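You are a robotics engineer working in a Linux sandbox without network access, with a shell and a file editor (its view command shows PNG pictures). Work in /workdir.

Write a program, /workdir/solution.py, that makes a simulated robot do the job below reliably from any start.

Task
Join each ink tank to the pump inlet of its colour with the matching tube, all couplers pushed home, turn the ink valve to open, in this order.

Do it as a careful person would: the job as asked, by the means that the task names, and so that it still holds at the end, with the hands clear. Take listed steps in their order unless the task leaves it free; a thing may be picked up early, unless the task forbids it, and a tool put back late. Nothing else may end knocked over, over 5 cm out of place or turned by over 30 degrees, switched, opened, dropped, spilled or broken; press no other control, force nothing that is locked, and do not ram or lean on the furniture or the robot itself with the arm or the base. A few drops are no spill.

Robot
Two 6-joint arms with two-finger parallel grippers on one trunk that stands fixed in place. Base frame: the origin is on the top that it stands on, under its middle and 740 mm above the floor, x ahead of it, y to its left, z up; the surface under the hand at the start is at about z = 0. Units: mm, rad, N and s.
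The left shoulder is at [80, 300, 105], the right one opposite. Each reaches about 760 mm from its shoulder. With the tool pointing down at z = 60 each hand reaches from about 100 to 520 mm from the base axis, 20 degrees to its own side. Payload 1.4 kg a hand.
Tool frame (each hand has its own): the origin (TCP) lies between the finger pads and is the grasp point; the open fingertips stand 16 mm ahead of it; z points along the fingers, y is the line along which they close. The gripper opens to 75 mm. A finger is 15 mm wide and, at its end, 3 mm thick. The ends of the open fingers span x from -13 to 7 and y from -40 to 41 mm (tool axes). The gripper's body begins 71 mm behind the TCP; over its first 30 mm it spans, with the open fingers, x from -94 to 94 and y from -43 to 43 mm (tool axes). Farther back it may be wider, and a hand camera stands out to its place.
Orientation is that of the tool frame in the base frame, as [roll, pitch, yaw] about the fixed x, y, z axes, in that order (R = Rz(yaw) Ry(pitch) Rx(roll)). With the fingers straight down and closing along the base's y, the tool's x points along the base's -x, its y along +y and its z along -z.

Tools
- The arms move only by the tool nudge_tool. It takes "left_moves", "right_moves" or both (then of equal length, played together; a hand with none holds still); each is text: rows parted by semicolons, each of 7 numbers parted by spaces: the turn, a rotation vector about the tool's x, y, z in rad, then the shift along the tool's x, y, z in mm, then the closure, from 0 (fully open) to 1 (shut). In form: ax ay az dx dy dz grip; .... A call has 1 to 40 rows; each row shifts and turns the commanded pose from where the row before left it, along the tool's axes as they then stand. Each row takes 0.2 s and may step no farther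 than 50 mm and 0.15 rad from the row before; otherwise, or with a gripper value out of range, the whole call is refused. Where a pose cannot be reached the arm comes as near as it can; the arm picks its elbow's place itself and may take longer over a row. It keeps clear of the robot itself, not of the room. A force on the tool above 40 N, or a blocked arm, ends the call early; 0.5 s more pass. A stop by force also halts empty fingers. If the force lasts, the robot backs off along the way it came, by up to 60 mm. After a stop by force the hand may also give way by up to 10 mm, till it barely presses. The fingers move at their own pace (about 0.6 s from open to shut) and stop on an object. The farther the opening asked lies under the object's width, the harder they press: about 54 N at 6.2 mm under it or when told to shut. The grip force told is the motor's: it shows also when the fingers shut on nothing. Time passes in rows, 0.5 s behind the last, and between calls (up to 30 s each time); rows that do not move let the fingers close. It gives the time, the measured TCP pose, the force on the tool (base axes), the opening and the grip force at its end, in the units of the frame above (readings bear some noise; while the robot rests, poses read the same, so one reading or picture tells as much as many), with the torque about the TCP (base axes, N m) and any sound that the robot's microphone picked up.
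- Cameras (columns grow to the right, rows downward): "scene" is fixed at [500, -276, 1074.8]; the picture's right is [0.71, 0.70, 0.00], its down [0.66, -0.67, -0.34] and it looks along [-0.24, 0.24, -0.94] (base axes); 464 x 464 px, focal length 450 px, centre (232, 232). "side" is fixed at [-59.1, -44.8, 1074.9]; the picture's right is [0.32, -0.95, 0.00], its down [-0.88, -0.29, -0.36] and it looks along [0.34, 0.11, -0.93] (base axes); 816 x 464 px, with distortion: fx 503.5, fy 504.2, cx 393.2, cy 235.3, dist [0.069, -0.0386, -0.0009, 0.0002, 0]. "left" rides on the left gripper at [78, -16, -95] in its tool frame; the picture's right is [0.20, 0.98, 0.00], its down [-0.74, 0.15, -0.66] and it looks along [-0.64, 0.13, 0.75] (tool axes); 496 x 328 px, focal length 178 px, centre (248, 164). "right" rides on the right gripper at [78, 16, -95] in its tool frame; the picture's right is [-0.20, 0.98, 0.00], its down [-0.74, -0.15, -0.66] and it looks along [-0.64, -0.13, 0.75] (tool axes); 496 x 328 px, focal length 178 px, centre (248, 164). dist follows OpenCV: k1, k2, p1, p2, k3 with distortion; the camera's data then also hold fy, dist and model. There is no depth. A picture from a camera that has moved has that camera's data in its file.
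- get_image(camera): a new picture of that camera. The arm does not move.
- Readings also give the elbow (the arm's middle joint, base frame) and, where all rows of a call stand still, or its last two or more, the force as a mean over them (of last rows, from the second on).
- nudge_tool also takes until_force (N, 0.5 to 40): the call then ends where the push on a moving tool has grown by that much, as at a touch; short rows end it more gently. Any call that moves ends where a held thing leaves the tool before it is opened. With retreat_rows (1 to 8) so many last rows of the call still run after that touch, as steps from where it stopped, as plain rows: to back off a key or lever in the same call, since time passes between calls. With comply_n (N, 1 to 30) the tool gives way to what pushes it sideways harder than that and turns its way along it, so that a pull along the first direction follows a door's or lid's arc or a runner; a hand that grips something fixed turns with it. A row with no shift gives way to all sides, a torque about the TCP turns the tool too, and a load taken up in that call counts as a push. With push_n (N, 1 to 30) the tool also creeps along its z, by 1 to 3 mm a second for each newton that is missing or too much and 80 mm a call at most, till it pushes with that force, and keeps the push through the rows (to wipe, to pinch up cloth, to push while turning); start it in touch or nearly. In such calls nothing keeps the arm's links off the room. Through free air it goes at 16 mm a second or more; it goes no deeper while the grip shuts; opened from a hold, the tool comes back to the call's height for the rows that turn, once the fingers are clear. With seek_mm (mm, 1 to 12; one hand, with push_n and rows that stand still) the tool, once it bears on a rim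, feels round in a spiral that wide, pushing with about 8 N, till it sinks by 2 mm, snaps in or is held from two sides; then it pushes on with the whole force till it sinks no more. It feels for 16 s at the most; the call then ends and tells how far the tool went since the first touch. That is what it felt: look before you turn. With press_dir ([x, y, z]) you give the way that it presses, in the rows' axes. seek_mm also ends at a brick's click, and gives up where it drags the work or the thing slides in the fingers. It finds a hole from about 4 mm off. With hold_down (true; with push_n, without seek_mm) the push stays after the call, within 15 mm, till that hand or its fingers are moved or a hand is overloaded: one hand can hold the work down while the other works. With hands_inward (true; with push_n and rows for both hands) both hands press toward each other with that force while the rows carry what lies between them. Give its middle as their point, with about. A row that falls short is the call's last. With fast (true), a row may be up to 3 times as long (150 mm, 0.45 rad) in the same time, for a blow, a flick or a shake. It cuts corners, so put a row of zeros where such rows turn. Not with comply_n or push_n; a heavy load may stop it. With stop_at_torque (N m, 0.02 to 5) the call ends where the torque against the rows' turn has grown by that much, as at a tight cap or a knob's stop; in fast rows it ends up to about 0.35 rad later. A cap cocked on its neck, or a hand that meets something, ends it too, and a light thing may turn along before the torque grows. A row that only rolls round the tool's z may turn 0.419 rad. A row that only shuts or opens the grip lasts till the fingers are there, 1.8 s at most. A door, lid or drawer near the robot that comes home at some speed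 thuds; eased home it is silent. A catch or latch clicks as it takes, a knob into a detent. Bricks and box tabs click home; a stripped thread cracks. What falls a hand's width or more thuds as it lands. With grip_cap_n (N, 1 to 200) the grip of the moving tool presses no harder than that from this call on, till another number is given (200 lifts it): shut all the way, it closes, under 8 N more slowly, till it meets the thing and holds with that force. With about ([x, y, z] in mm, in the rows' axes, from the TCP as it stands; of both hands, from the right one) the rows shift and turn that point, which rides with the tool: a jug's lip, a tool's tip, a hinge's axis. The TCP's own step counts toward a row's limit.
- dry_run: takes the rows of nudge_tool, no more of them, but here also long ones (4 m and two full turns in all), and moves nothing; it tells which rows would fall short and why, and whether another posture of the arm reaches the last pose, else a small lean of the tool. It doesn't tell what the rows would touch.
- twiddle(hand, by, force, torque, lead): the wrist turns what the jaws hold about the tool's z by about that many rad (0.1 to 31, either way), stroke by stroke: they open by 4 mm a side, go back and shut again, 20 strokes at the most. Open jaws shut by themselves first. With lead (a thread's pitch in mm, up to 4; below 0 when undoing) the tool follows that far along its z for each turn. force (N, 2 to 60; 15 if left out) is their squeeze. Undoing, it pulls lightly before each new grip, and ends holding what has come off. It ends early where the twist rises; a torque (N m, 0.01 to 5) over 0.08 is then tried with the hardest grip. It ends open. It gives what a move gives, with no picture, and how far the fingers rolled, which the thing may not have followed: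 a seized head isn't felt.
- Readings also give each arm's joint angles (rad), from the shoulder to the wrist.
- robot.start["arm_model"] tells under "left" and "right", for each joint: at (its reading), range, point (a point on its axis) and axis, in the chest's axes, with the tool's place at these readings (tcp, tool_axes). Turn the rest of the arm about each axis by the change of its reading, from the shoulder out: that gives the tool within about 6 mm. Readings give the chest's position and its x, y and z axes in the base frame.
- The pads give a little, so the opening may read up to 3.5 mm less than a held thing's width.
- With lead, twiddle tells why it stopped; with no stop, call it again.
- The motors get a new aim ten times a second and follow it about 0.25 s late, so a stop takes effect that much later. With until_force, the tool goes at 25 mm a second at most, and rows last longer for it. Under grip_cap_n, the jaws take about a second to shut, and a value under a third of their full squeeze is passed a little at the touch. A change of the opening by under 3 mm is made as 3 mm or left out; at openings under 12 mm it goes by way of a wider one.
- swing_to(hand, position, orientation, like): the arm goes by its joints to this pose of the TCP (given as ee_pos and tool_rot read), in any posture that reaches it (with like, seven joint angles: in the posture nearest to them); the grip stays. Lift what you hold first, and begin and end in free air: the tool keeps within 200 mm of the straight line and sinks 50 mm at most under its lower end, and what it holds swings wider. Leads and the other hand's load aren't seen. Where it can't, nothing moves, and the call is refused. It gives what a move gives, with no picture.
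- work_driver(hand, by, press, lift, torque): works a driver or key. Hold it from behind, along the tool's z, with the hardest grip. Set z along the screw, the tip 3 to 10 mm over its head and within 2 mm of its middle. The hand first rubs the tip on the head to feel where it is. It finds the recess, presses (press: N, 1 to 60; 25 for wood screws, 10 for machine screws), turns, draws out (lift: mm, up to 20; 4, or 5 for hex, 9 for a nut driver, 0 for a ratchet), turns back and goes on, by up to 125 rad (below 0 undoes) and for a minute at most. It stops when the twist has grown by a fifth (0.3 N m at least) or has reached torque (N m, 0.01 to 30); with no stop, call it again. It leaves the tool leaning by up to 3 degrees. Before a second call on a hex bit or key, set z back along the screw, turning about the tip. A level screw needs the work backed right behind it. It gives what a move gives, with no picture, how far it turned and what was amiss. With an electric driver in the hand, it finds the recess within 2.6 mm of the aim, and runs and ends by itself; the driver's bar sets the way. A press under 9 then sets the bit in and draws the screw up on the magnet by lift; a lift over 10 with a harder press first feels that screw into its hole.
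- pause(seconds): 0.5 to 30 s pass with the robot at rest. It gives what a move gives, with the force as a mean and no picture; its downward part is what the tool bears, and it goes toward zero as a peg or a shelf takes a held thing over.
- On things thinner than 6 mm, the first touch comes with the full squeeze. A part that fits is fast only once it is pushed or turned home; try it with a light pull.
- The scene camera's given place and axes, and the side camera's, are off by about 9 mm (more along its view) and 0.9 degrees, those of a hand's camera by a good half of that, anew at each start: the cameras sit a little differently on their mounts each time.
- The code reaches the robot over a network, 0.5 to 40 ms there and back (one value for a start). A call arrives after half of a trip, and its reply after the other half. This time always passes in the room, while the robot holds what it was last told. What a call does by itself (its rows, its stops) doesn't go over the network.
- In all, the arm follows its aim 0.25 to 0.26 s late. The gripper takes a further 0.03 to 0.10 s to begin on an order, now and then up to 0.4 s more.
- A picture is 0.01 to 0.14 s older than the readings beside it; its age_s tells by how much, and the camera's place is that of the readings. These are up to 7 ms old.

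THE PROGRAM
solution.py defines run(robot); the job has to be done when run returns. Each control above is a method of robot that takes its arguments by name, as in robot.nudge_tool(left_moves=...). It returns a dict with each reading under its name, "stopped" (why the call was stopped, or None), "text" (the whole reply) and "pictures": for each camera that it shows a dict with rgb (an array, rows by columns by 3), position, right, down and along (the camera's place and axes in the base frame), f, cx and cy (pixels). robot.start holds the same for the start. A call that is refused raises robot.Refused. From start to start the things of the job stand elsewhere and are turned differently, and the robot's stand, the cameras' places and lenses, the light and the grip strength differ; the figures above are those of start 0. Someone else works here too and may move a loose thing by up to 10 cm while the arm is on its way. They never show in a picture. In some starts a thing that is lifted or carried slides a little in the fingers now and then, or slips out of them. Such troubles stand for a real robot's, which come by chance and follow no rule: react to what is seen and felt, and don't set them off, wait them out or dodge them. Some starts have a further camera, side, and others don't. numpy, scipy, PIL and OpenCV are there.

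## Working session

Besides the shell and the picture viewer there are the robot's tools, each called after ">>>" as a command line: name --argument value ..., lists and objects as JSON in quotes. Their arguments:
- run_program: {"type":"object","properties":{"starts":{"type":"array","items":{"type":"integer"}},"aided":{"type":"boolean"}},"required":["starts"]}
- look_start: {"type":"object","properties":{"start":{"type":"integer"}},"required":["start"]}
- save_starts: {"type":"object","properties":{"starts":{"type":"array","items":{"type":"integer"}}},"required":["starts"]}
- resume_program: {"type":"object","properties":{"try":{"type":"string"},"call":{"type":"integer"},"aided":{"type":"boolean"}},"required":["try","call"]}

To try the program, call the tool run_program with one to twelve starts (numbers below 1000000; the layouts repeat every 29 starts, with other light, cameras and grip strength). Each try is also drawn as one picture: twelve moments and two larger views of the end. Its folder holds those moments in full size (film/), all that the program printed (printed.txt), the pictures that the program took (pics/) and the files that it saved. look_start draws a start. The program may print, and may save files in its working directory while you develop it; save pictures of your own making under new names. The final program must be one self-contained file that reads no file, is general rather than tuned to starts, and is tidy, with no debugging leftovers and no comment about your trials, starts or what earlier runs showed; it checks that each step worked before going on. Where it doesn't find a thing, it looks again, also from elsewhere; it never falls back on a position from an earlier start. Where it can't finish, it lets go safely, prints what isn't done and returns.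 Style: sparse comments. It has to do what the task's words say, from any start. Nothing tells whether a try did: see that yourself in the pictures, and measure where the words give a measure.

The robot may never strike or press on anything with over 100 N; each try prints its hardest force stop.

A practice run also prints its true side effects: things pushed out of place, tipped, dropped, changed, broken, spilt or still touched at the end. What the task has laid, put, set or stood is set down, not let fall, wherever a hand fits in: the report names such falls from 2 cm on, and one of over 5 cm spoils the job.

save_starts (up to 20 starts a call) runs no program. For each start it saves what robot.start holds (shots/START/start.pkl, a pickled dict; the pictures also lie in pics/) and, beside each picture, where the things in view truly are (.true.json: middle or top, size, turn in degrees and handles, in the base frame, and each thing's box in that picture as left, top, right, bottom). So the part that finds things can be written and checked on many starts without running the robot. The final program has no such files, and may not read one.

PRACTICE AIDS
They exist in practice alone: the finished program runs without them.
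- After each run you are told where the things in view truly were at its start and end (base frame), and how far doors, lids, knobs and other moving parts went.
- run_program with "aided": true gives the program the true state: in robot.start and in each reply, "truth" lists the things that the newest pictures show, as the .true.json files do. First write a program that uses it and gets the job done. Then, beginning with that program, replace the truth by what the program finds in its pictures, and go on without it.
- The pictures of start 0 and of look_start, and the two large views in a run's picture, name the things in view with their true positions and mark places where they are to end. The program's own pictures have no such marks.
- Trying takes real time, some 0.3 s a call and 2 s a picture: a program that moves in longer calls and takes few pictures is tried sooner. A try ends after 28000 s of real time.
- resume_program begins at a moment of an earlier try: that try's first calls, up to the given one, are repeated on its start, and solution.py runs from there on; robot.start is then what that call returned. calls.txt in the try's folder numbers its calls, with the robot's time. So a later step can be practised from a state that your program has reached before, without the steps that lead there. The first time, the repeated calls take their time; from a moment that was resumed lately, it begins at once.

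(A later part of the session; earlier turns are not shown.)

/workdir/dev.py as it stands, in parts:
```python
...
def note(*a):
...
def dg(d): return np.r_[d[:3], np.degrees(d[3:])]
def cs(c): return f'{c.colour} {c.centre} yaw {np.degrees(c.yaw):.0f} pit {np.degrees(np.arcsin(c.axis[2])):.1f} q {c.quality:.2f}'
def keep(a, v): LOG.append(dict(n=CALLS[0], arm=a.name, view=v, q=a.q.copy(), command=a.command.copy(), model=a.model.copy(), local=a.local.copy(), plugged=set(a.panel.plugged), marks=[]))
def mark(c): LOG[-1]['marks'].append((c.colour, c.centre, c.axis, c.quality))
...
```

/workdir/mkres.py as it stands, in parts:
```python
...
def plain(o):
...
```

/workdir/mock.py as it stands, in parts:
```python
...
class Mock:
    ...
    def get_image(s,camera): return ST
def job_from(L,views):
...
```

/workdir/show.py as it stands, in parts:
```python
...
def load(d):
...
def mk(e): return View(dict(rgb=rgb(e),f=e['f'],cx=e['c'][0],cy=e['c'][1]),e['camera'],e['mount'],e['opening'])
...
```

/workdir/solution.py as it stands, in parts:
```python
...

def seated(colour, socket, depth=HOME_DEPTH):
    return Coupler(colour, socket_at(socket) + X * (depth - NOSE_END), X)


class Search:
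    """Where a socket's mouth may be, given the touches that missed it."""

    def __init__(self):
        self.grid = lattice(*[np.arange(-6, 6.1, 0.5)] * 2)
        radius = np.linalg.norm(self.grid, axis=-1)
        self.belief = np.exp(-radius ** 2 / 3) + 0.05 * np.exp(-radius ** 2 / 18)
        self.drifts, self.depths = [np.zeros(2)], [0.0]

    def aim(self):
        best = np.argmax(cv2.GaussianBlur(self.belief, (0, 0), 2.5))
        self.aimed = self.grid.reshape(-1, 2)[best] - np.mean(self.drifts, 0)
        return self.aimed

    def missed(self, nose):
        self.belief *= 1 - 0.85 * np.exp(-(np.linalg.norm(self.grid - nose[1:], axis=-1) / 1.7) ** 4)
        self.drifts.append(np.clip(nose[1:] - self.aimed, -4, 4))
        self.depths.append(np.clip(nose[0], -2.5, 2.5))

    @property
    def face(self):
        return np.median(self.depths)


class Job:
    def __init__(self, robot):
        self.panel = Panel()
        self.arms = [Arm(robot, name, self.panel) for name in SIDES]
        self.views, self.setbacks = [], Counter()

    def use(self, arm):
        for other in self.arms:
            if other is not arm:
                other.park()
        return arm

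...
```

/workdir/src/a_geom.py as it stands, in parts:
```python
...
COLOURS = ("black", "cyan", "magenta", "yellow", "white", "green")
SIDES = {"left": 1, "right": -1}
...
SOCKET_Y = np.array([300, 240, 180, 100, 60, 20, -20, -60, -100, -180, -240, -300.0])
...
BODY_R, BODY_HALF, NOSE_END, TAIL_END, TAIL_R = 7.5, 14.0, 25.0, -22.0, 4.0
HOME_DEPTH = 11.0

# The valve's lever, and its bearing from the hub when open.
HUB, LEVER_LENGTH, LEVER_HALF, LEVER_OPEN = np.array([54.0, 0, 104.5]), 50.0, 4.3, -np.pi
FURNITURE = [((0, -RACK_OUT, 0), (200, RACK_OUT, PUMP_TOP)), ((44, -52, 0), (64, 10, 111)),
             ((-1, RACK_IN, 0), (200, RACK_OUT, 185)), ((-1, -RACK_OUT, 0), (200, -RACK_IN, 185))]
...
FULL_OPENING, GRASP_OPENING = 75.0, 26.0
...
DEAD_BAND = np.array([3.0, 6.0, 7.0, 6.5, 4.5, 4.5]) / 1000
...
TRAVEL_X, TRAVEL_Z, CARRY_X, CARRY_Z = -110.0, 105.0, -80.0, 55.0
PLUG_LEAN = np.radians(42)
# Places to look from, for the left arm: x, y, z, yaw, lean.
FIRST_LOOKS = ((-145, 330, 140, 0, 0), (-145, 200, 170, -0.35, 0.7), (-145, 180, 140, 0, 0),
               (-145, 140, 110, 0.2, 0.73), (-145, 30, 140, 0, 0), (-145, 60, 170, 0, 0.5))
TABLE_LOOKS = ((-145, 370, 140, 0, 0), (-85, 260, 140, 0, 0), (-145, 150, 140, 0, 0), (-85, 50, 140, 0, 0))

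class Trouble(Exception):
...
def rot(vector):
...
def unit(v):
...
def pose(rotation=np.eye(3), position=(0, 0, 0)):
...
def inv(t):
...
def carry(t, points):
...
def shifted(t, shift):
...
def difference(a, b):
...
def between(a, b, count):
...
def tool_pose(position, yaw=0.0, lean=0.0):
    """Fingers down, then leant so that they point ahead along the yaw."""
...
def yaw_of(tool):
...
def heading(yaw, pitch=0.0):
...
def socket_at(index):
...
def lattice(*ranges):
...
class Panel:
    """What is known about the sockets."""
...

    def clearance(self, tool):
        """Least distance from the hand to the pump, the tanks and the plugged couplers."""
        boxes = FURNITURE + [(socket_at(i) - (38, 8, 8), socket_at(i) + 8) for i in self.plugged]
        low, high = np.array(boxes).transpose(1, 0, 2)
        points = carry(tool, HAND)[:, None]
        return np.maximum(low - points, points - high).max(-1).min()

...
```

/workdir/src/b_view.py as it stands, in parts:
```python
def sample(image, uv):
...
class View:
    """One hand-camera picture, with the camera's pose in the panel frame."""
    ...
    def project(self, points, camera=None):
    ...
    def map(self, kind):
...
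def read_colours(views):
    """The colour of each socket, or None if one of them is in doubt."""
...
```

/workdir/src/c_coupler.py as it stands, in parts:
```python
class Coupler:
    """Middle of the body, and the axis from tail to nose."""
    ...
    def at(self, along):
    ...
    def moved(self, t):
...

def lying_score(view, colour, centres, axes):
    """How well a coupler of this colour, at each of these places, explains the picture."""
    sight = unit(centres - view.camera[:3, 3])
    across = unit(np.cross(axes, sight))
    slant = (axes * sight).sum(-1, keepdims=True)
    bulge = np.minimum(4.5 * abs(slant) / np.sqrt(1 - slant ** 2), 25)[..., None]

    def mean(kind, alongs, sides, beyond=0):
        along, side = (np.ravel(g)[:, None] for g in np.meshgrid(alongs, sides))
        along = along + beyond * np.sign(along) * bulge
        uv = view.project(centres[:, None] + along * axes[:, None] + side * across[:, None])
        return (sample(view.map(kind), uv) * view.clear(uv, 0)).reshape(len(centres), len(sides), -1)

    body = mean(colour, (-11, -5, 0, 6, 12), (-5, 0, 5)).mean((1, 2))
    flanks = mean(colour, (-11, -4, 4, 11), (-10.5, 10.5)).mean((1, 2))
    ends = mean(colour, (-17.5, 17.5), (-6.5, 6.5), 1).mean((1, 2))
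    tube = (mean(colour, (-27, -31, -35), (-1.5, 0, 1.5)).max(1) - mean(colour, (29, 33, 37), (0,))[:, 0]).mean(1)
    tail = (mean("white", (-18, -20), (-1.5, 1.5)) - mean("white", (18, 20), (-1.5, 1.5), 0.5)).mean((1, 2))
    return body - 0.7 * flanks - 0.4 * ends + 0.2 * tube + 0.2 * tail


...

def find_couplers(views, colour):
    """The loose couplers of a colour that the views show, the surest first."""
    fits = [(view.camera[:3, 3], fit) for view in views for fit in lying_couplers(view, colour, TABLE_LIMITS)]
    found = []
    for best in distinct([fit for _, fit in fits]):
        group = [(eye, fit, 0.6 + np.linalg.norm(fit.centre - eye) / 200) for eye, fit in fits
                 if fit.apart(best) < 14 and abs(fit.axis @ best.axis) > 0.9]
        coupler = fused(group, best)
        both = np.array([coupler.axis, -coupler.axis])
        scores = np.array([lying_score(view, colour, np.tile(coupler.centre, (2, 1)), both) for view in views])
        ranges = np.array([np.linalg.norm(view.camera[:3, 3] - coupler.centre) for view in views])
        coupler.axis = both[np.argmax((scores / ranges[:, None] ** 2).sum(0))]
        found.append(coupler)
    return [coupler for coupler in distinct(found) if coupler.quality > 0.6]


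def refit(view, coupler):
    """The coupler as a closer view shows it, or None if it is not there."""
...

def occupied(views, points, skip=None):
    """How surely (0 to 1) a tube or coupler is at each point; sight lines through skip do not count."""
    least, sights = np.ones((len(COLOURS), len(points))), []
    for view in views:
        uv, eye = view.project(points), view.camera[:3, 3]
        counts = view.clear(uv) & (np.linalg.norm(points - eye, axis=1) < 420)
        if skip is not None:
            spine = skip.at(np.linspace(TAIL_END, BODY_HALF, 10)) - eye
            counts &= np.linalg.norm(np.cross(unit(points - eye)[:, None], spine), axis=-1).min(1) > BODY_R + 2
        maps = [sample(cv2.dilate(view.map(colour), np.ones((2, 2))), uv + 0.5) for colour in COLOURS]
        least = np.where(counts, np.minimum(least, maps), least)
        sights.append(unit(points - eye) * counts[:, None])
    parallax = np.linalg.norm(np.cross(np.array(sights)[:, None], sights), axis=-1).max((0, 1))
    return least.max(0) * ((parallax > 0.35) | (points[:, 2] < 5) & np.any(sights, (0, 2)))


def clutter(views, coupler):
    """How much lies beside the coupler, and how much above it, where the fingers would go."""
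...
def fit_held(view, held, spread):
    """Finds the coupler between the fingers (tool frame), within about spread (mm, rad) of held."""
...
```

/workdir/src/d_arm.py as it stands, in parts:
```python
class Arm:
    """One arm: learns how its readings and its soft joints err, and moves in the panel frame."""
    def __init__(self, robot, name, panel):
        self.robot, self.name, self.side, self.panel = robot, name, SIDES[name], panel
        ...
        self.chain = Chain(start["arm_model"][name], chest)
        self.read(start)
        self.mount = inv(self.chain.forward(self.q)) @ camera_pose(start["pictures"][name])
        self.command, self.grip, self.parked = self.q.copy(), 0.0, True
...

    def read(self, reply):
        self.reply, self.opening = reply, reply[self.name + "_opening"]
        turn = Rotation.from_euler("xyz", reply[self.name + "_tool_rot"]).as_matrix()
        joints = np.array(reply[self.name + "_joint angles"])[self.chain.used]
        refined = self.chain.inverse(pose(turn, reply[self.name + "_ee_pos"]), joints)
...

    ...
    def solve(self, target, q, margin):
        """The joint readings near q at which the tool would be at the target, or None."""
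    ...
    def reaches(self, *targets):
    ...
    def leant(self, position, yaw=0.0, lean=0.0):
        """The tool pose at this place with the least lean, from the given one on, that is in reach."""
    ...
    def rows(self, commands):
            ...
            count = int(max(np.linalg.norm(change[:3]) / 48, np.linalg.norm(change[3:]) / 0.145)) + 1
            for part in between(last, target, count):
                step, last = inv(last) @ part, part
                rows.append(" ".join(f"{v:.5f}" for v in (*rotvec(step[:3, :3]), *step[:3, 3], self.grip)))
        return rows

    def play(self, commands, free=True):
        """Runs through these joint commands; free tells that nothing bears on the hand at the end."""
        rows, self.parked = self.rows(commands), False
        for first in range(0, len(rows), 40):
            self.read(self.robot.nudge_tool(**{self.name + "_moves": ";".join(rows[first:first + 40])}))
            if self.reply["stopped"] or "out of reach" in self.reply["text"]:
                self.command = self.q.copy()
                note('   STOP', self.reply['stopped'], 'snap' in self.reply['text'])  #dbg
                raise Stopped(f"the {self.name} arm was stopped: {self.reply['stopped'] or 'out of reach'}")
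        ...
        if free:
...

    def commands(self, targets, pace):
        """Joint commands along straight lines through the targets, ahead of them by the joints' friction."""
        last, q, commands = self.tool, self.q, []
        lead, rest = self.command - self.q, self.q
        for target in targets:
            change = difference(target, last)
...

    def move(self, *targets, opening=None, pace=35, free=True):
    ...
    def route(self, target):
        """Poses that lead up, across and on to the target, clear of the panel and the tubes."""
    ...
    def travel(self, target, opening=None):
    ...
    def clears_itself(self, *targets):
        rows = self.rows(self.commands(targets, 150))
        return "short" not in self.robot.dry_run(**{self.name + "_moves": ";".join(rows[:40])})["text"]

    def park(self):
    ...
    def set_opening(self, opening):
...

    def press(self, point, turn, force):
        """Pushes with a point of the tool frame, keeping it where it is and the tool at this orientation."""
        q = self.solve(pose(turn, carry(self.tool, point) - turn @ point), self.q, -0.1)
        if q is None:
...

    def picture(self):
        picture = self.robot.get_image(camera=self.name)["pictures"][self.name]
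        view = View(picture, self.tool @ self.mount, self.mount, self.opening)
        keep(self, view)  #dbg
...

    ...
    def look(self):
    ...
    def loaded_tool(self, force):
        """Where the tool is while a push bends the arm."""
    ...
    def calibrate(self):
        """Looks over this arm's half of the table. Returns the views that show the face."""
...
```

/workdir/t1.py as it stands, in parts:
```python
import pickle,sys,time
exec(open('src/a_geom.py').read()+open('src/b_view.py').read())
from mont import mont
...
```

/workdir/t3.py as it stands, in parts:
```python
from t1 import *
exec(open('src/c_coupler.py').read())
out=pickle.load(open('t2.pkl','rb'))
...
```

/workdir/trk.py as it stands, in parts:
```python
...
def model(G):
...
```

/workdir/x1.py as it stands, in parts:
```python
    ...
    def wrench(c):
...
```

View /workdir/v/a.png

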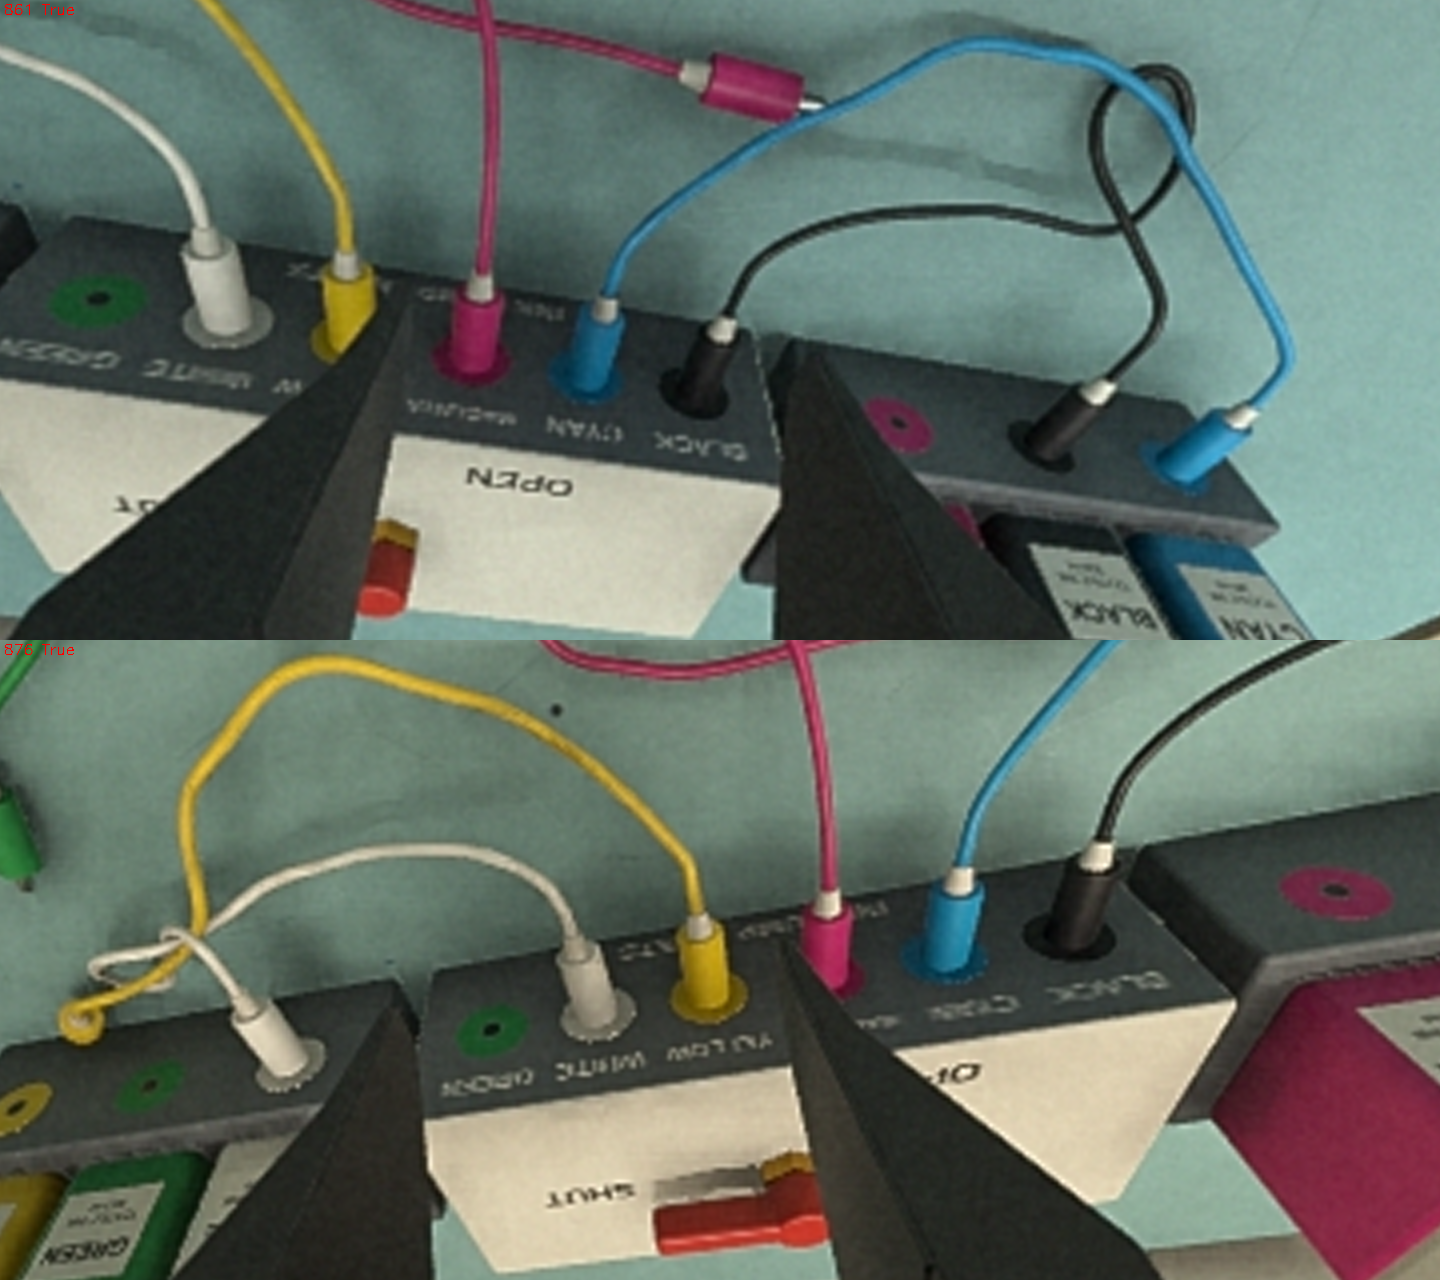

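```bash
cd /workdir; cp -r src src_v1; python3 - <<'E'
def sub(p,*pairs):
    s=open(p).read()
    for a,b in pairs:
        assert s.count(a)==1,(p,a,s.count(a))
        s=s.replace(a,b)
    open(p,'w').write(s)
sub('src/a_geom.py',
('''PUMP_TOP)), ((44, -52, 0), (64, 10, 111)),''','''PUMP_TOP)), ((-900, -900, -99), (900, 900, -4)),'''),
('HOME_DEPTH = 11.0\n','HOME_DEPTH, TUBE_LENGTH = 11.0, 340.0\n'),
('''HUB, LEVER_LENGTH, LEVER_HALF, LEVER_OPEN = np.array([54.0, 0, 104.5]), 50.0, 4.3, -np.pi''','''HUB, LEVER_OPEN = np.array([54.0, 0, 104.5]), -np.pi'''),
('''PLUG_LEAN = np.radians(42)\n''',''),
('''    def clearance(self, tool):
        """Least distance from the hand to the pump, the tanks and the plugged couplers."""
        boxes = FURNITURE + [(socket_at(i) - (38, 8, 8), socket_at(i) + 8) for i in self.plugged]''','''    def clearance(self, tool):
        """Least distance from the hand to the table, the pump, the tanks and the plugged couplers."""
        boxes = FURNITURE + [(socket_at(i) - (38, 8, 8), socket_at(i) + 8) for i in self.plugged]'''))
sub('src/c_coupler.py',
('''def lying_score(view, colour, centres, axes):
    """How well a coupler of this colour, at each of these places, explains the picture."""
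    sight''','''def probe(view, centres, axes):
    """A function that reads a likeness at places along and beside each of these couplers."""
    sight'''),
('''reshape(len(centres), len(sides), -1)

    body =''','''reshape(len(centres), len(sides), -1)

    return mean


def lying_score(view, colour, centres, axes):
    """How well a coupler of this colour, at each of these places, explains the picture."""
    mean = probe(view, centres, axes)
    body ='''),
('''        both = np.array([coupler.axis, -coupler.axis])
        scores = np.array([lying_score(view, colour, np.tile(coupler.centre, (2, 1)), both) for view in views])
        ranges = np.array([np.linalg.norm(view.camera[:3, 3] - coupler.centre) for view in views])
        coupler.axis = both[np.argmax((scores / ranges[:, None] ** 2).sum(0))]
''','''        if nose_first(views, coupler) < 0:
            coupler.axis = -coupler.axis
'''),
('''def find_couplers(views, colour):''','''def nose_first(views, coupler):
    """How much better the views fit the coupler as it is than turned end for end."""
    centres, both = np.tile(coupler.centre, (2, 1)), np.array([coupler.axis, -coupler.axis])
    leads = [-np.diff(lying_score(view, coupler.colour, centres, both))[0] for view in views]
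    return np.average(leads, weights=[np.linalg.norm(view.camera[:3, 3] - coupler.centre) ** -2 for view in views])


def find_couplers(views, colour):'''),
('''def occupied(views''','''def seated(colour, socket, depth=HOME_DEPTH):
    return Coupler(colour, socket_at(socket) + X * (depth - NOSE_END), X)


def standing_out(views, colour, socket):
    """How far the socket's coupler stands out from home, or None if none is seen in it."""
    home, outs, scores = seated(colour, socket), np.arange(-3, 10, 0.5), []
    for view in views:
        sight = home.at(-BODY_HALF) - view.camera[:3, 3]
        if np.linalg.norm(sight) > 290 or abs(unit(sight)[0]) > 0.8 or not view.clear(view.project(home.at(-outs - 16))).all():
            continue
        mean = probe(view, home.at(-outs), np.tile(X, (len(outs), 1)))
        body, shoulder = mean(colour, (-12, -9, -6), (-5.5, 0, 5.5)), mean(colour, (-16.5,), (-6.5, 6.5), 1)
        tail, around = mean("white", (-16, -18, -20), (-1.5, 1.5)), mean("white", (-11, -9, -25, -27), (-1.5, 1.5))
        first, second = (body, shoulder) if colour == "white" else (tail, around)
        scores.append((first.mean((1, 2)) - second.mean((1, 2))) * (body.mean((1, 2)) > 0.6))
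    scores = [score for score in scores if score.max() > 0.5]
    if not scores:
        return None
    score = np.mean(scores, 0)
    return outs[score > score.max() - 0.1].mean()


def lever_bearing(view):
    """Where the valve's lever points from its hub, or None if that is not plain."""
    bearings = np.radians(np.arange(-230.0, -40))
    spokes = np.c_[np.cos(bearings), np.sin(bearings), 0 * bearings]
    uv = view.project(HUB + spokes[:, None] * np.arange(22, 47, 3)[:, None])
    clear, red = view.clear(uv), sample(view.tones, uv)[..., 0]
    if clear.mean() < 0.7:
        return None
    score = ((red - np.percentile(red[clear], 30)) * clear).mean(1)
    lever = np.flatnonzero(score > score.max() / 2)
    if score.max() < 0.5 or np.ptp(lever) > 60 or not clear[max(lever[0] - 4, 0):lever[-1] + 5].all():
        return None
    return bearings[lever].mean()


def occupied(views'''))
sub('src/d_arm.py',
('''        self.read(start)
''','''        self.snapped = False
        self.read(start)
'''),
('''        self.reply, self.opening = reply, reply[self.name + "_opening"]
''','''        self.reply, self.opening = reply, reply[self.name + "_opening"]
        self.snapped |= "snap" in reply["text"]
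'''),
("self.reply['stopped'], 'snap' in","self.reply['stopped'] or self.reply['text'][:200], 'snap' in"),
('''            for part in between(last, target, count):
                q = self.solve(part, q, -0.4)
                if q is None:
                    raise Trouble(f"the {self.name} arm cannot reach that pose")
                moving = abs(q - rest) > 0.002
                lead = np.where(moving, np.sign(q - rest) * DEAD_BAND, np.clip(lead, -DEAD_BAND, DEAD_BAND))
                commands.append(np.clip(q + lead, self.chain.low + 0.01, self.chain.high - 0.01))
                rest = np.where(moving, q, rest)
            last = target
        return commands
''','''            poses, last = poses + between(last, target, count), target
        for part in poses:
            solved = self.solve(part, path[-1], -0.4)
            if solved is not None:
                path += list(np.linspace(path[-1], solved, int(abs(solved - path[-1]).max() / 0.3) + 2)[1:])
        if solved is None:
            raise Trouble(f"the {self.name} arm cannot reach that pose")
        lead, rest, commands = self.command - self.q, self.q, []
        for q in path[1:]:
            moving = abs(q - rest) > 0.002
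            lead = np.where(moving, np.sign(q - rest) * DEAD_BAND, np.clip(lead, -DEAD_BAND, DEAD_BAND))
            commands.append(np.clip(q + lead, self.chain.low + 0.01, self.chain.high - 0.01))
            rest = np.where(moving, q, rest)
        return commands
'''),
('''        last, q, commands = self.tool, self.q, []
        lead, rest = self.command - self.q, self.q
''','''        last, poses, path = self.tool, [], [self.q]
'''),
('''    def press(self, point, turn, force):
        """Pushes with a point of the tool frame, keeping it where it is and the tool at this orientation."""
        q = self.solve(pose(turn, carry(self.tool, point) - turn @ point), self.q, -0.1)''','''    def press(self, point, turn, force, shift=0):
        """Pushes with a point of the tool frame, at its present place plus a shift, with the tool so turned."""
        q = self.solve(pose(turn, carry(self.tool, point) + shift - turn @ point), self.q, -0.1)'''),
('''        picture = self.robot.get_image(camera=self.name)["pictures"][self.name]
        view = View(picture,''','''        reply = self.robot.get_image(camera=self.name)
        self.snapped |= "snap" in reply["text"]
        view = View(reply["pictures"][self.name],'''),
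)
E
cat > src/e_job.py <<'E'


class Grasp(namedtuple("Grasp", "lean turn hold along")):
    """The hand's lean and its turn from the coupler's heading; the tool point hold meets the axis at along."""

    def on(self, coupler):
        tool = tool_pose((0, 0, 0), coupler.yaw + self.turn, self.lean)
        return shifted(tool, coupler.at(self.along) - tool[:3, :3] @ self.hold)


# The gripper's body needs the greater lean to clear the tanks, and the lesser one to clear the table.
PLUG_GRASPS = [Grasp(0.63, 0, (1.5, 0, 9.5), -5), Grasp(0.735, 0, (1.5, 0, 10), -8.5)]
SEATED_GRASP = Grasp(0.87, 0, (1.5, 0, 9), -7)
# These keep the fingertips above a tube that lies beside the coupler.
SHIFT_GRASPS = [Grasp(lean, turn, (1, 0, 12.5), -3) for turn in (0, np.pi) for lean in (0.15, 0.45, -0.2)]

# Either plugs the coupler into the socket or, given a spot, lays it there for a better grasp.
Step = namedtuple("Step", "arm coupler grasp socket anchor spot")


def plug_pose(held, socket, offset=(0, 0, 0), lean=0.0):
    """The tool pose that brings the held coupler's nose to the socket's mouth, plus an offset and more lean."""
    turn = tool_pose((0, 0, 0), 0, np.arctan2(held.axis[2], -held.axis[0]))[:3, :3]
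    turn = rot(-Y * lean) @ rot(np.cross(turn @ held.axis, X)) @ turn
    return pose(turn, socket_at(socket) + offset - turn @ held.at(NOSE_END))


def extra_lean(panel, held, socket, most):
    """The least lean that keeps the hand clear when the held coupler is home, or None."""
    for lean in np.arange(0, most, 0.01):
        if panel.clearance(plug_pose(held, socket, X * HOME_DEPTH, lean)) > 4:
            return lean
    return None


def under_arch(sockets, coupler):
    """How much a tube between these sockets would be in the way of grasping the coupler."""
    half = np.ptp(SOCKET_Y[sockets]) / 2
    depth = np.sqrt(2 * (TUBE_LENGTH / np.pi) ** 2 - half ** 2)
    x, y, _ = coupler.at(-15) - (-36, SOCKET_Y[sockets].mean(), 0)
    beyond = (np.hypot(min(x, 0) / depth, y / half) - 1) * min(depth, half)
    return max(np.exp(-(beyond / 25) ** 2), 0.6 * (beyond < 0))


def check_hold(arm):
    if not 11 < arm.opening < 16:
        raise Trouble(f"the {arm.name} hand does not hold the coupler")


class Insertion:
    """Feels for a socket's mouth with the held coupler, and pushes the coupler home."""

    # Force, added lean and added yaw. Pushing a little downward as well spares the wrist.
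    PUSHES = ((16, 0, 0), (20, 0, 0), (23, 0.03, 0), (26, 0.06, 0), (26, 0.06, 0.04), (26, 0.06, -0.04), (28, 0.09, 0))

    def __init__(self, arm, held, socket, lean):
        self.arm, self.held, self.socket, self.lean = arm, held, socket, lean
        self.tip, self.turn = held.at(NOSE_END), self.target(0, 0, 0)[:3, :3]
        self.grid = lattice(*[np.arange(-6, 6.1, 0.5)] * 2)
        radius = np.linalg.norm(self.grid, axis=-1)
        self.belief = np.exp(-radius ** 2 / 3) + 0.05 * np.exp(-radius ** 2 / 18)
        self.depths, arm.snapped = [0.0], False

    def target(self, *offset):
        return plug_pose(self.held, self.socket, offset, self.lean)

    def nose(self, tool):
        return carry(tool, self.tip) - socket_at(self.socket)

    def push(self, force, down=0.15, lean=0.0, yaw=0.0):
        self.arm.press(self.tip, rot((0, -lean, yaw)) @ self.turn, force * (X - down * Z))
        note('    push', force, self.nose(self.arm.tool), wrench(self.arm, self.tip), 'SNAP' * self.arm.snapped)  #dbg
        return self.arm.snapped

    def drive(self):
        """Pushes harder and harder. Tells whether the coupler snapped in."""
        if self.arm.snapped or any(self.push(force, 0.35, lean, yaw) for force, lean, yaw in self.PUSHES):
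            note('    home')  #dbg
            pass  #dbg
        self.push(12)
        return self.push(0)

    def touch(self):
        """Tries the likeliest place of the mouth. Tells whether the coupler is in the socket."""
        arm, face = self.arm, np.median(self.depths)
        aim = self.grid.reshape(-1, 2)[np.argmax(cv2.GaussianBlur(self.belief, (0, 0), 2.5))]
        arm.move(self.target(-14, *aim), self.target(-5, *aim), pace=4)
        miss = np.clip(self.nose(arm.tool)[1:] - aim, -6, 6)
        arm.move(self.target(face + 1.5, *(aim - miss)), pace=2.5, free=False)
        note('   touch', aim, miss, self.nose(arm.tool))  #dbg
        check_hold(arm)
        self.push(5)
        first = self.nose(arm.tool)[0]
        self.push(11)
        seen = self.nose(arm.loaded_tool(X * 11))
        note('    seen', seen)  #dbg
        if seen[0] > face + 2.5 or self.nose(arm.tool)[0] > first + 3.5:
            if self.drive() or self.nose(arm.tool)[0] > face + 6.5:
                return True
        else:
            self.push(0)
        self.belief *= 1 - 0.85 * np.exp(-(np.linalg.norm(self.grid - seen[1:], axis=-1) / 1.7) ** 4)
        self.depths.append(np.clip(seen[0], -2.5, 2.5))
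        arm.move(shifted(arm.tool, -12 * X), pace=6)
        return False


class Job:
    def __init__(self, robot):
        self.panel = Panel()
        self.arms = [Arm(robot, name, self.panel) for name in SIDES]
        self.views, self.loose, self.setbacks = [], [], Counter()

    def use(self, arm):
        for other in self.arms:
            if other is not arm:
                other.park()
        return arm

    def nearest_first(self, y):
        return sorted(self.arms, key=lambda arm: -arm.side * (y + arm.model[7]))

    def find_panel(self):
        for _ in range(3):
            for arm in self.arms[::-1]:
                self.views += self.use(arm).calibrate()
            colours = all(len(arm.sightings) >= 3 for arm in self.arms) and read_colours(self.views)
            if colours:
                self.panel.colours = colours
                return
        raise Trouble("the sockets were not found")

    def look_from(self, arm, places, lean=0.0):
        views = []
        for place in places:
            target = arm.leant(place, 0, lean)
            if target is not None:
                self.use(arm).travel(target, FULL_OPENING)
                views.append(arm.look())
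        return views

    def survey(self, variant=0):
        """New views of the whole table; each variant looks from other places."""
        back, aside = SURVEY_SHIFTS[variant % len(SURVEY_SHIFTS)]
        self.views = []
        for arm in sorted(self.arms, key=lambda arm: arm.parked):
            places = [(x - back, arm.side * (y + aside), z) for x, y, z in TABLE_LOOKS]
            self.views += self.look_from(arm, places[::1 if arm.parked else -1])

    def glance(self, y):
        """New views of the table around this y."""
        arm = min(self.nearest_first(y), key=lambda arm: arm.parked or arm.side * (y + arm.model[7]) < -40)
        way = 1 if arm.tool[1, 3] < y else -1
        self.views = self.look_from(arm, [(-150, y - 70 * way, 130), (-85, y, 130), (-150, y + 70 * way, 130)])

    def can_grasp(self, arm, grasp, coupler):
        tool = grasp.on(coupler)
        tops = [other.at(np.array([-BODY_HALF, 0, BODY_HALF])) + BODY_R * Z for other in self.loose]
        x, y, z = carry(inv(tool), np.reshape(tops, (-1, 3))).T
        crushed = np.any((abs(x) < 97) & (abs(y) < 50) & (z < -68))
        return not crushed and self.panel.clearance(tool) > 2 and arm.reaches(tool, shifted(tool, Z * 50))

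    def can_plug(self, arm, held, socket):
        lean = extra_lean(self.panel, held, socket, 0.015)
        tool = plug_pose(held, socket, X * HOME_DEPTH, lean or 0)
        return lean is not None and arm.reaches(tool, shifted(tool, (-60, 0, 50)))

    def direct(self, coupler, socket, anchor):
        for arm, grasp in itertools.product(self.nearest_first((SOCKET_Y[socket] + coupler.centre[1]) / 2), PLUG_GRASPS):
            if self.can_plug(arm, coupler.moved(inv(grasp.on(coupler))), socket) and self.can_grasp(arm, grasp, coupler):
                yield Step(arm, coupler, grasp, socket, anchor, None)

    def spots(self, coupler, socket, anchor):
        """Places to lay the coupler, best first; anchor is the tube's other end."""
        ahead = (SOCKET_Y[socket] + coupler.centre[1]) / 2
        zone = lattice(np.arange(-30, 21, 5), np.arange(-20, 21, 4), (2.5, 10, 25, 40)).reshape(-1, 3)
        rated = []
        for x, y, yaw in itertools.product((-80, -110, -140, -170), np.arange(-360, 361, 20), (0, -0.6, 0.6, -1.4, 1.4)):
            spot = Coupler(coupler.colour, (x, y, BODY_R), heading(yaw))
            stretch = max(0, np.linalg.norm(spot.centre - anchor) - 150)
            rated.append((abs(y - ahead) / 6 + stretch / 2 + 30 * abs(yaw) + abs(x + 100) / 10, spot))
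        rated = sorted(rated, key=lambda pair: pair[0])[:120]
        points = np.vstack([carry(pose(rot(Z * spot.yaw), spot.centre * [1, 1, 0]), zone) for _, spot in rated])
        crowding = occupied(self.views, points, coupler).reshape(len(rated), -1).mean(1)
        return [rated[i][1] for i in np.argsort([cost for cost, _ in rated] + 1500 * crowding)]

    def indirect(self, coupler, socket, anchor):
        holds = [(arm, grasp) for grasp in SHIFT_GRASPS for arm in self.nearest_first(coupler.centre[1])
                 if self.can_grasp(arm, grasp, coupler)]
        if not holds:
            return
        spots, first = self.spots(coupler, socket, anchor), self.setbacks[coupler.colour] // 2 % len(holds)
        for ready, spot in itertools.product((True, False), spots):
            if not ready or any(self.direct(spot, socket, anchor)):
                for arm, grasp in holds[first:] + holds[:first]:
                    if self.can_grasp(arm, grasp, spot):
                        yield Step(arm, coupler, grasp, socket, anchor, spot)

    def pairings(self, colour):
        """(coupler, socket, the tube's other end) for what is left of a tube; left ends go to left sockets."""
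        free, couplers = self.panel.free(colour), [c for c in self.loose if c.colour == colour]
        if len(free) == 1:
            other = next(i for i in self.panel.plugged if self.panel.colours[i] == colour)
            return [(coupler, free[0], socket_at(other)) for coupler in couplers]
        if len(couplers) == 2:
            first, second = couplers
            if np.cross(first.axis + second.axis + X / 2, first.centre - second.centre)[2] < 0:
                first, second = second, first
            return [(first, free[0], second.centre), (second, free[1], first.centre)]
        return [(c, min(free, key=lambda i: abs(SOCKET_Y[i] - c.centre[1])), c.centre) for c in couplers]

    def cost(self, coupler, socket, anchor):
        """Rates a pairing: a begun tube comes first, then one that covers no coupler and does not cross itself."""
        free = self.panel.free(coupler.colour)
        cost = 30 * self.setbacks[coupler.colour]
        if len(free) == 1:
            return cost - 80
        crosses = (SOCKET_Y[socket] > anchor[1]) != (socket == free[0])
        drag = max(0, np.linalg.norm(socket_at(socket) - anchor) - 200)
        covered = sum(under_arch(free, other) for other in self.loose if other.colour != coupler.colour)
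        return cost + 90 * crosses + drag / 8 + 25 * covered

    def choose(self, colours):
        """The best step that the views allow, or None."""
        self.loose = [coupler for colour in COLOURS if self.views and self.panel.free(colour)
                      for coupler in find_couplers(self.views, colour)[:len(self.panel.free(colour))]]
        rated = []
        for colour in colours:
            for pairing in self.pairings(colour):
                beside, over = clutter(self.views, pairing[0])
                cost = self.cost(*pairing) + 60 * beside + 100 * over
                note(' option', cs(pairing[0]), 'to', SOCKET_Y[pairing[1]], f'clutter {beside:.2f} {over:.2f} cost {cost:.0f}')  #dbg
                if beside < 0.4 and self.setbacks[colour] % 3 < 2:
                    rated.append((cost, self.direct(*pairing)))
                rated.append((cost + 30, self.indirect(*pairing)))
        for _, steps in sorted(rated, key=lambda pair: pair[0]):
            for step in itertools.islice(steps, 3):
                if step.arm.clears_itself(*step.arm.route(step.grasp.on(step.coupler))):
                    return step
        return None

    def pick(self, step):
        """Takes the coupler up. Returns it in the tool frame."""
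        arm, coupler = self.use(step.arm), step.coupler
        for height in (45, 20):
            above_it = shifted(step.grasp.on(coupler), Z * height - 8 * coupler.axis * np.cos(step.grasp.turn))
            if height == 45:
                arm.travel(above_it, GRASP_OPENING)
            else:
                arm.move(above_it, pace=15)
            miss = arm.tool[:3, 3] - above_it[:3, 3]
            view = arm.look()
            coupler = refit(view, coupler)
            if coupler is None:
                raise Trouble(f"the {step.coupler.colour} coupler is not where it was seen")
            note('  pre', height, cs(coupler), f'{nose_first([view], coupler):.2f}', miss)  #dbg
            mark(coupler)  #dbg
        arm.move(shifted(step.grasp.on(coupler), -np.clip(0.6 * miss, -1.5, 1.5)), pace=8, free=False)
        note('  at', dg(difference(arm.tool, step.grasp.on(coupler))), arm.reply[arm.name + '_wrist_force'])  #dbg
        arm.set_opening(0)
        note('  closed', arm.opening, dg(difference(arm.tool, step.grasp.on(coupler))))  #dbg
        check_hold(arm)
        held = coupler.moved(inv(arm.tool))
        arm.move(shifted(arm.tool, Z * (CARRY_Z - coupler.centre[2])), pace=15)
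        check_hold(arm)
        return Coupler(held.colour, held.centre * [1, 0, 1], unit(held.axis * [1, 0, 1]))

    @staticmethod
    def bring(arm, held, target):
        """Carries the coupler, low and clear of the plugged ones, to a tool pose."""
        def on_the_way(tool):
            coupler = held.moved(tool)
            return shifted(tool, (min(0, CARRY_X - NOSE_END - coupler.centre[0]), 0, CARRY_Z - coupler.centre[2]))

        arm.move(on_the_way(arm.tool), on_the_way(target), target, pace=20)

    def measure(self, arm, held, socket):
        """Finds the coupler in the fingers, with the table behind it."""
        targets = [plug_pose(held, socket, (CARRY_X, 0, 0), lean) for lean in (-0.45, -0.3, -0.15, 0)]
        self.bring(arm, held, next((t for t in targets if arm.reaches(t) and self.panel.clearance(t) > 6), targets[-1]))
        check_hold(arm)
        found = fit_held(arm.look(), held, (2.5, 0.04))
        note('  held', cs(held), '->', cs(found), arm.opening)  #dbg
        mark(found.moved(arm.tool))  #dbg
        if found.quality < 0.45:
            raise Trouble(f"the {held.colour} coupler does not sit well in the fingers")
        return found

    def plug(self, arm, held, socket):
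        for _ in range(4):
            held = self.measure(arm, held, socket)
            lean = extra_lean(self.panel, held, socket, 0.075)
            if lean is None:
                raise Trouble("the hand would touch a tank")
            insertion = Insertion(arm, held, socket, lean)
            arm.move(insertion.target(-40, 0, 8), insertion.target(-16, 0, 0), pace=15)
            arm.look()
            try:
                if any(insertion.touch() for _ in range(6)):
                    return
            except Stopped:
                check_hold(arm)
        raise Trouble(f"the {held.colour} coupler does not go in")

    def push_home(self, arm, socket, depth):
        """Takes a new hold of a coupler that is in its socket, and pushes it in."""
        coupler = seated(self.panel.colours[socket], socket, depth)
        tool = SEATED_GRASP.on(coupler)
        self.use(arm).travel(shifted(tool, (-15, 0, 30)), GRASP_OPENING)
        arm.look()
        arm.move(tool, pace=8, free=False)
        arm.set_opening(0)
        try:
            check_hold(arm)
            Insertion(arm, coupler.moved(inv(arm.tool)), socket, 0).drive()
        finally:
            self.let_go(arm)

    def lay(self, arm, held, grasp, spot):
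        tool = grasp.on(spot)
        tool = shifted(tool, Z * max(0, BODY_R + 1 - held.moved(tool).centre[2]))
        self.bring(arm, held, shifted(tool, Z * 25))
        arm.move(tool, pace=8, free=False)

    @staticmethod
    def let_go(arm):
        arm.set_opening(max(GRASP_OPENING, arm.opening + 8 * (arm.grip == 1)))
        back = -heading(yaw_of(arm.tool)) * np.hypot(*arm.tool[:2, 2])
        arm.move(shifted(arm.tool, 18 * back + 14 * Z), shifted(arm.tool, 40 * back + 50 * Z), pace=12)

    def take(self, step):
        """Does a step. If it fails, what is in the hand goes back to where it lay."""
        note('STEP', step.arm.name, cs(step.coupler), 'to', SOCKET_Y[step.socket], step.grasp[:2], step.spot and cs(step.spot))  #dbg
        arm = step.arm
        try:
            held = self.pick(step)
            if step.spot is None:
                self.plug(arm, held, step.socket)
                self.panel.plugged.add(step.socket)
            else:
                self.lay(arm, held, step.grasp, step.spot)
        except Trouble:
            if arm.grip == 1 and arm.opening > 2 and arm.tool[2, 3] > step.coupler.centre[2] + 22:
                self.lay(arm, step.coupler.moved(inv(step.grasp.on(step.coupler))), step.grasp, step.coupler)
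            raise
        finally:
            self.let_go(arm)
        if step.spot is None and not arm.snapped:
            self.push_home(arm, step.socket, HOME_DEPTH - 2)

    def all_home(self):
        """Looks at every socket; pushes in a coupler that stands out, and frees a socket that has lost its own."""
        self.survey()
        sound = True
        for socket, colour in enumerate(self.panel.colours):
            arm, y = self.nearest_first(SOCKET_Y[socket])[0], SOCKET_Y[socket]
            out, views = standing_out(self.views, colour, socket), []
            for place in ((-60, y, 110), (-40, y + 15, 120), (-90, y - 15, 110)):
                if out is None or out > 2.5:
                    views += self.look_from(arm, [place])
                    out = standing_out(views, colour, socket)
            note('  seat', socket, colour, out, len(views))  #dbg
            if out is None:
                self.panel.plugged.discard(socket)
                sound = False
            elif out > 2.5:
                self.push_home(arm, socket, HOME_DEPTH - out)
                sound &= not arm.snapped
        return sound

    def next_step(self, last):
        """Goes on with the tube of the last step if it can, else with any."""
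        if last and self.panel.free(last.coupler.colour):
            y = SOCKET_Y[last.socket]
            plugged = last.socket in self.panel.plugged
            self.glance(np.clip(last.anchor[1], y - 250, y + 250) if plugged else (last.spot or last.coupler).centre[1])
            ends = len(self.panel.free(last.coupler.colour))
            step = self.choose([last.coupler.colour])
            if step and sum(c.colour == last.coupler.colour for c in self.loose) == ends:
                return step
        for variant in range(len(SURVEY_SHIFTS)):
            if last or variant or not self.views:
                self.survey(variant)
            step = self.choose(COLOURS)
            if step:
                return step
        return None

    def join_tubes(self):
        step = None
        for _ in range(60):
            try:
                if len(self.panel.plugged) == len(SOCKET_Y) and self.all_home():
                    return
                if len(self.panel.plugged) < len(SOCKET_Y):
                    step = self.next_step(step)
                    if step is None:
                        break
                    self.take(step)
            except Trouble as trouble:
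                note('TROUBLE', trouble)  #dbg
                if step:
                    self.setbacks[step.coupler.colour] += 1
        missing = [colour for colour in COLOURS if self.panel.free(colour)]
        raise Trouble(f"these tubes are not joined: {', '.join(missing)}" if missing else "a coupler may not be home")

    def find_lever(self, arm):
        for x, y, z in ((-40, 20, 170), (-60, 0, 150), (-20, 35, 180), (-40, -20, 170)):
            for view in self.look_from(arm, [(x, y * arm.side, z)]):
                bearing = lever_bearing(view)
                note('  lever', bearing and np.degrees(bearing))  #dbg
                if bearing is not None:
                    return bearing
        raise Trouble("the valve's lever was not found")

    def lever_hand(self):
        """An arm, and a turn of its tool, with which the fingertips can follow the lever."""
        places = [HUB + LEVER_REACH * heading(bearing) + Z * z for bearing in (-0.9, -2, -3) for z in (0, 35)]
        for lean, arm, yaw in itertools.product((0.45, 0.6, 0.75), self.arms[::-1], (0.35, 0, 0.7)):
            tools = [tool_pose(place, -arm.side * yaw, lean) for place in places]
            if arm.reaches(*tools) and min(map(self.panel.clearance, tools)) > 5:
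                return arm, tools[0][:3, :3]
        raise Trouble("the valve is out of reach")

    def push_lever(self, arm, turn, bearing):
        """Pushes the lever round with the shut fingers till it meets its stop."""
        def place(angle):
            return HUB + LEVER_REACH * heading(angle) - 1.5 * Z

        def angle_now():
            x, y, _ = carry(arm.tool, pad) - HUB
            return -np.arctan2(x, -y) - np.pi / 2

        pad, force = Z * 12, 0
        start = pose(turn, place(bearing + 0.6) - turn @ pad)
        arm.travel(shifted(start, Z * 35), 0)
        arm.move(start, pace=8)
        for _ in range(30):
            angle = angle_now()
            arm.press(pad, turn, force * heading(angle - 0.1 - np.pi / 2), place(angle - 0.15) - carry(arm.tool, pad))
            note('    turn', force, np.degrees(angle_now()).round(), carry(arm.tool, pad), wrench(arm, pad), arm.reply['text'].split('ound')[1:][-1:])  #dbg
            if angle - angle_now() < 0.06:
                force += 1.5
            if force > (6 if angle < LEVER_OPEN + 0.5 else 14) or angle < LEVER_OPEN:
                break
        arm.press(pad, turn, 0 * X)
        back = pose(turn, place(angle_now() + 0.3) - turn @ pad)
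        arm.move(back, shifted(back, Z * 45), pace=10)

    def open_valve(self):
        arm, turn = self.lever_hand()
        for _ in range(5):
            bearing = self.find_lever(arm)
            if bearing < LEVER_OPEN + 0.08:
                return
            try:
                self.push_lever(arm, turn, bearing)
            except Stopped:
                arm.move(shifted(arm.tool, Z * 45))
        raise Trouble("the valve does not turn")


def run(robot):
    job = Job(robot)
    try:
        job.find_panel()
        job.join_tubes()
        job.open_valve()
    except (Trouble, robot.Refused) as trouble:
        print(f"Not done: {trouble}; the valve is not open.")
        note('FAILED', trouble)  #dbg
    for arm in job.arms:
        try:
            arm.park()
        except (Trouble, robot.Refused) as trouble:
            print(f"The {arm.name} arm is not drawn back: {trouble}.")
E
python3 - <<'E'
p='/workdir/src/a_geom.py'; s=open(p).read()
s=s.replace("TABLE_LOOKS = ((-145, 370, 140, 0, 0), (-85, 260, 140, 0, 0), (-145, 150, 140, 0, 0), (-85, 50, 140, 0, 0))","TABLE_LOOKS = ((-145, 370, 140), (-85, 260, 140), (-145, 150, 140), (-85, 50, 140))\nSURVEY_SHIFTS = ((0, 0), (50, -45), (-30, 40), (100, 60))")
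s=s.replace("HUB, LEVER_OPEN = np.array([54.0, 0, 104.5]), -np.pi","HUB, LEVER_REACH, LEVER_OPEN = np.array([54.0, 0, 104.5]), 37.0, -np.pi")
open(p,'w').write(s)
p='/workdir/src/d_arm.py'; s=open(p).read()
s=s.replace('''        rows = self.rows(self.commands(targets, 150))
''','''        rows = self.rows(self.commands(targets, 150))
''')
open(p,'w').write(s)
p='/workdir/dev.py'; s=open(p).read()
s=s.replace("def keep(","def wrench(a, p):\n    f = np.array(a.reply[a.name + '_wrist_force']); return np.r_[f, np.array(a.reply[a.name + '_ft_torque']) - np.cross(a.tool[:3, :3] @ p, f) / 1000]\ndef keep(")
open(p,'w').write(s)
E
cat > e9.py <<'E'
from mock import *
L=load('019_start55')
cols='cyan black magenta black cyan magenta yellow white green white green yellow'.split()
for lo,hi in ((856,880),(786,804),(558,577),(700,722),(654,674)):
  E=[e for e in L if lo<e['n']<=hi]; V=[mk(e) for e in E]; print(E[-1]['plugged'],[(lambda o:o and round(float(o),1))(standing_out(V,cols[i],i)) for i in range(12)])
for d in sorted(glob.glob('runs/017_*')):
    L=load(d[5:]); print(d,[(lambda o:o and round(np.degrees(o)))(lever_bearing(mk(e))) for e in L if abs(e['camera'][1,3])<130])
    j=job_from(L,L[:12]); T=time.time()
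    order=[]
    j.arms[0].clears_itself=j.arms[1].clears_itself=lambda *a:True
    s=j.choose(COLOURS); print('  ',s.arm.name,cs(s.coupler),SOCKET_Y[s.socket],s.grasp[:2],s.spot is None,round(time.time()-T,1),[(c[:3],[int(j.cost(*p)) for p in j.pairings(c)]) for c in COLOURS]); a,t=j.lever_hand(); print('   ',a.name,yaw_of(t).round(2),np.arccos(-t[2,2]).round(2))
E
python3 e9.py
```

```text
{0, 1, 3, 4, 5, 6, 7, 9} [-1.5, -0.8, None, -1.5, -1.5, -1.0, -1.0, 1.2, None, 3.5, None, None]
{0, 1, 3, 4, 6, 7, 9} [-1.5, -1.5, None, -1.2, -1.5, None, -1.2, 1.8, None, 3.8, None, None]
{0, 1, 3, 4, 6, 7} [-1.5, -1.0, None, -1.2, -1.5, None, -1.0, 1.0, None, None, None, None]
{0, 1, 3, 4, 6, 7} [-1.8, -1.2, None, -1.5, -1.5, None, -1.0, 1.2, None, None, None, None]
{0, 1, 3, 4, 6, 7} [-1.5, -1.0, None, -1.2, -1.5, None, -1.2, 1.2, None, None, None, None]
runs/017_start29 [-91, None, None, -90, None, None, None]
   right yellow [-107.1 -232.9    7.4] yaw -24 pit 0.0 q 7.54 -300.0 (0.735, 0) True 3.8 [('bla', [62, 134]), ('cya', [65, 55]), ('mag', [164, 88]), ('yel', [27, 22]), ('whi', [138, 59]), ('gre', [53, 131])]
    right 0.35 0.6
runs/017_start31 [-89, -88, None, -91, None, None, None]
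   left cyan [-62.6 212.5   7.2] yaw 9 pit -0.7 q 5.22 300.0 (0.735, 0) True 3.8 [('bla', [97, 172]), ('cya', [30, 30]), ('mag', [144, 64]), ('yel', [36, 33]), ('whi', [133, 54]), ('gre', [52, 48])]
    right 0.35 0.6
runs/017_start34 [None, None, None, -115, None, None, None]
   left cyan [-64.3 150.    7.4] yaw -11 pit 0.1 q 5.21 60.0 (0.63, 0) True 3.8 [('bla', [80, 150]), ('cya', [16, 16]), ('mag', [130, 50]), ('yel', [45, 42]), ('whi', [145, 66]), ('gre', [68, 151])]
    right 0.35 0.6
runs/017_start36 [None, -88, None, None, -90, None, None]
   right yellow [ -69.4 -233.4    7.6] yaw -10 pit 0.2 q 4.88 -300.0 (0.735, 0) True 4.0 [('bla', [59, 127]), ('cya', [35, 24]), ('mag', [165, 98]), ('yel', [31, 27]), ('whi', [139, 57]), ('gre', [69, 151])]
    right 0.35 0.45
runs/017_start38 [None, None, None, -91, None, None, None]
   left cyan [-64.2 228.2   7.6] yaw 3 pit 0.7 q 5.25 300.0 (0.735, 0) True 4.2 [('bla', [80, 148]), ('cya', [24, 24]), ('mag', [150, 81]), ('yel', [60, 58]), ('whi', [145, 66]), ('gre', [61, 142])]
    right 0.35 0.6
runs/017_start41 [-89, None, None, -90, None, None, None]
   left cyan [-85.9 233.6   7.5] yaw 18 pit -0.0 q 4.99 300.0 (0.735, 0) True 4.1 [('bla', [62, 132]), ('cya', [1, 1]), ('mag', [141, 66]), ('yel', [52, 51]), ('whi', [156, 77]), ('gre', [79, 157])]
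    right 0.35 0.6
runs/017_start43 [-91, None, None, -89, None, None, None]
   right yellow [ -57.  -149.4    7.4] yaw -29 pit -0.4 q 7.72 -300.0 (0.735, 0) True 4.3 [('bla', [83, 158]), ('cya', [45, 42]), ('mag', [153, 81]), ('yel', [8, 9]), ('whi', [136, 59]), ('gre', [42, 123])]
    right 0.35 0.6
runs/017_start45 [None, None, None, None, None, -90]
   right yellow [ -67.9 -159.8    7.5] yaw -9 pit -0.4 q 4.38 -20.0 (0.63, 0) True 4.0 [('bla', [70, 140]), ('cya', [52, 41]), ('mag', [142, 65]), ('yel', [33, 31]), ('whi', [131, 54]), ('gre', [56, 138])]
    right 0.35 0.45
runs/017_start48 [None, None, None, -90, None, None, None]
   left cyan [-63.5 145.9   7.7] yaw -13 pit 1.3 q 5.07 60.0 (0.63, 0) True 4.2 [('bla', [56, 129]), ('cya', [21, 21]), ('mag', [144, 77]), ('yel', [28, 25]), ('whi', [131, 52]), ('gre', [59, 143])]
    right 0.35 0.6
runs/017_start50 [None, None, None, -89, None, None, None]
   right yellow [ -56.  -202.9    7.4] yaw 3 pit -0.1 q 7.30 -300.0 (0.735, 0) True 3.5 [('bla', [67, 136]), ('cya', [35, 36]), ('mag', [139, 68]), ('yel', [6, 6]), ('whi', [138, 58]), ('gre', [59, 136])]
    right 0.35 0.45
runs/017_start52 [-93, -89, None, -89, None, None, None]
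   right green [ -72.4 -274.8    7.5] yaw -25 pit -0.0 q 5.44 -100.0 (0.735, 0) True 3.6 [('bla', [82, 158]), ('cya', [62, 61]), ('mag', [147, 76]), ('yel', [57, 58]), ('whi', [144, 67]), ('gre', [59, 142])]
    right 0.35 0.6
runs/017_start55 [None, -89, None, -90, None, None, None, -57]
   right yellow [-110.8 -234.8    7.3] yaw 22 pit -0.3 q 5.86 -300.0 (0.735, 0) True 3.3 [('bla', [51, 122]), ('cya', [36, 36]), ('mag', [145, 74]), ('yel', [32, 26]), ('whi', [128, 47]), ('gre', [69, 152])]
    right 0.35 0.6
```

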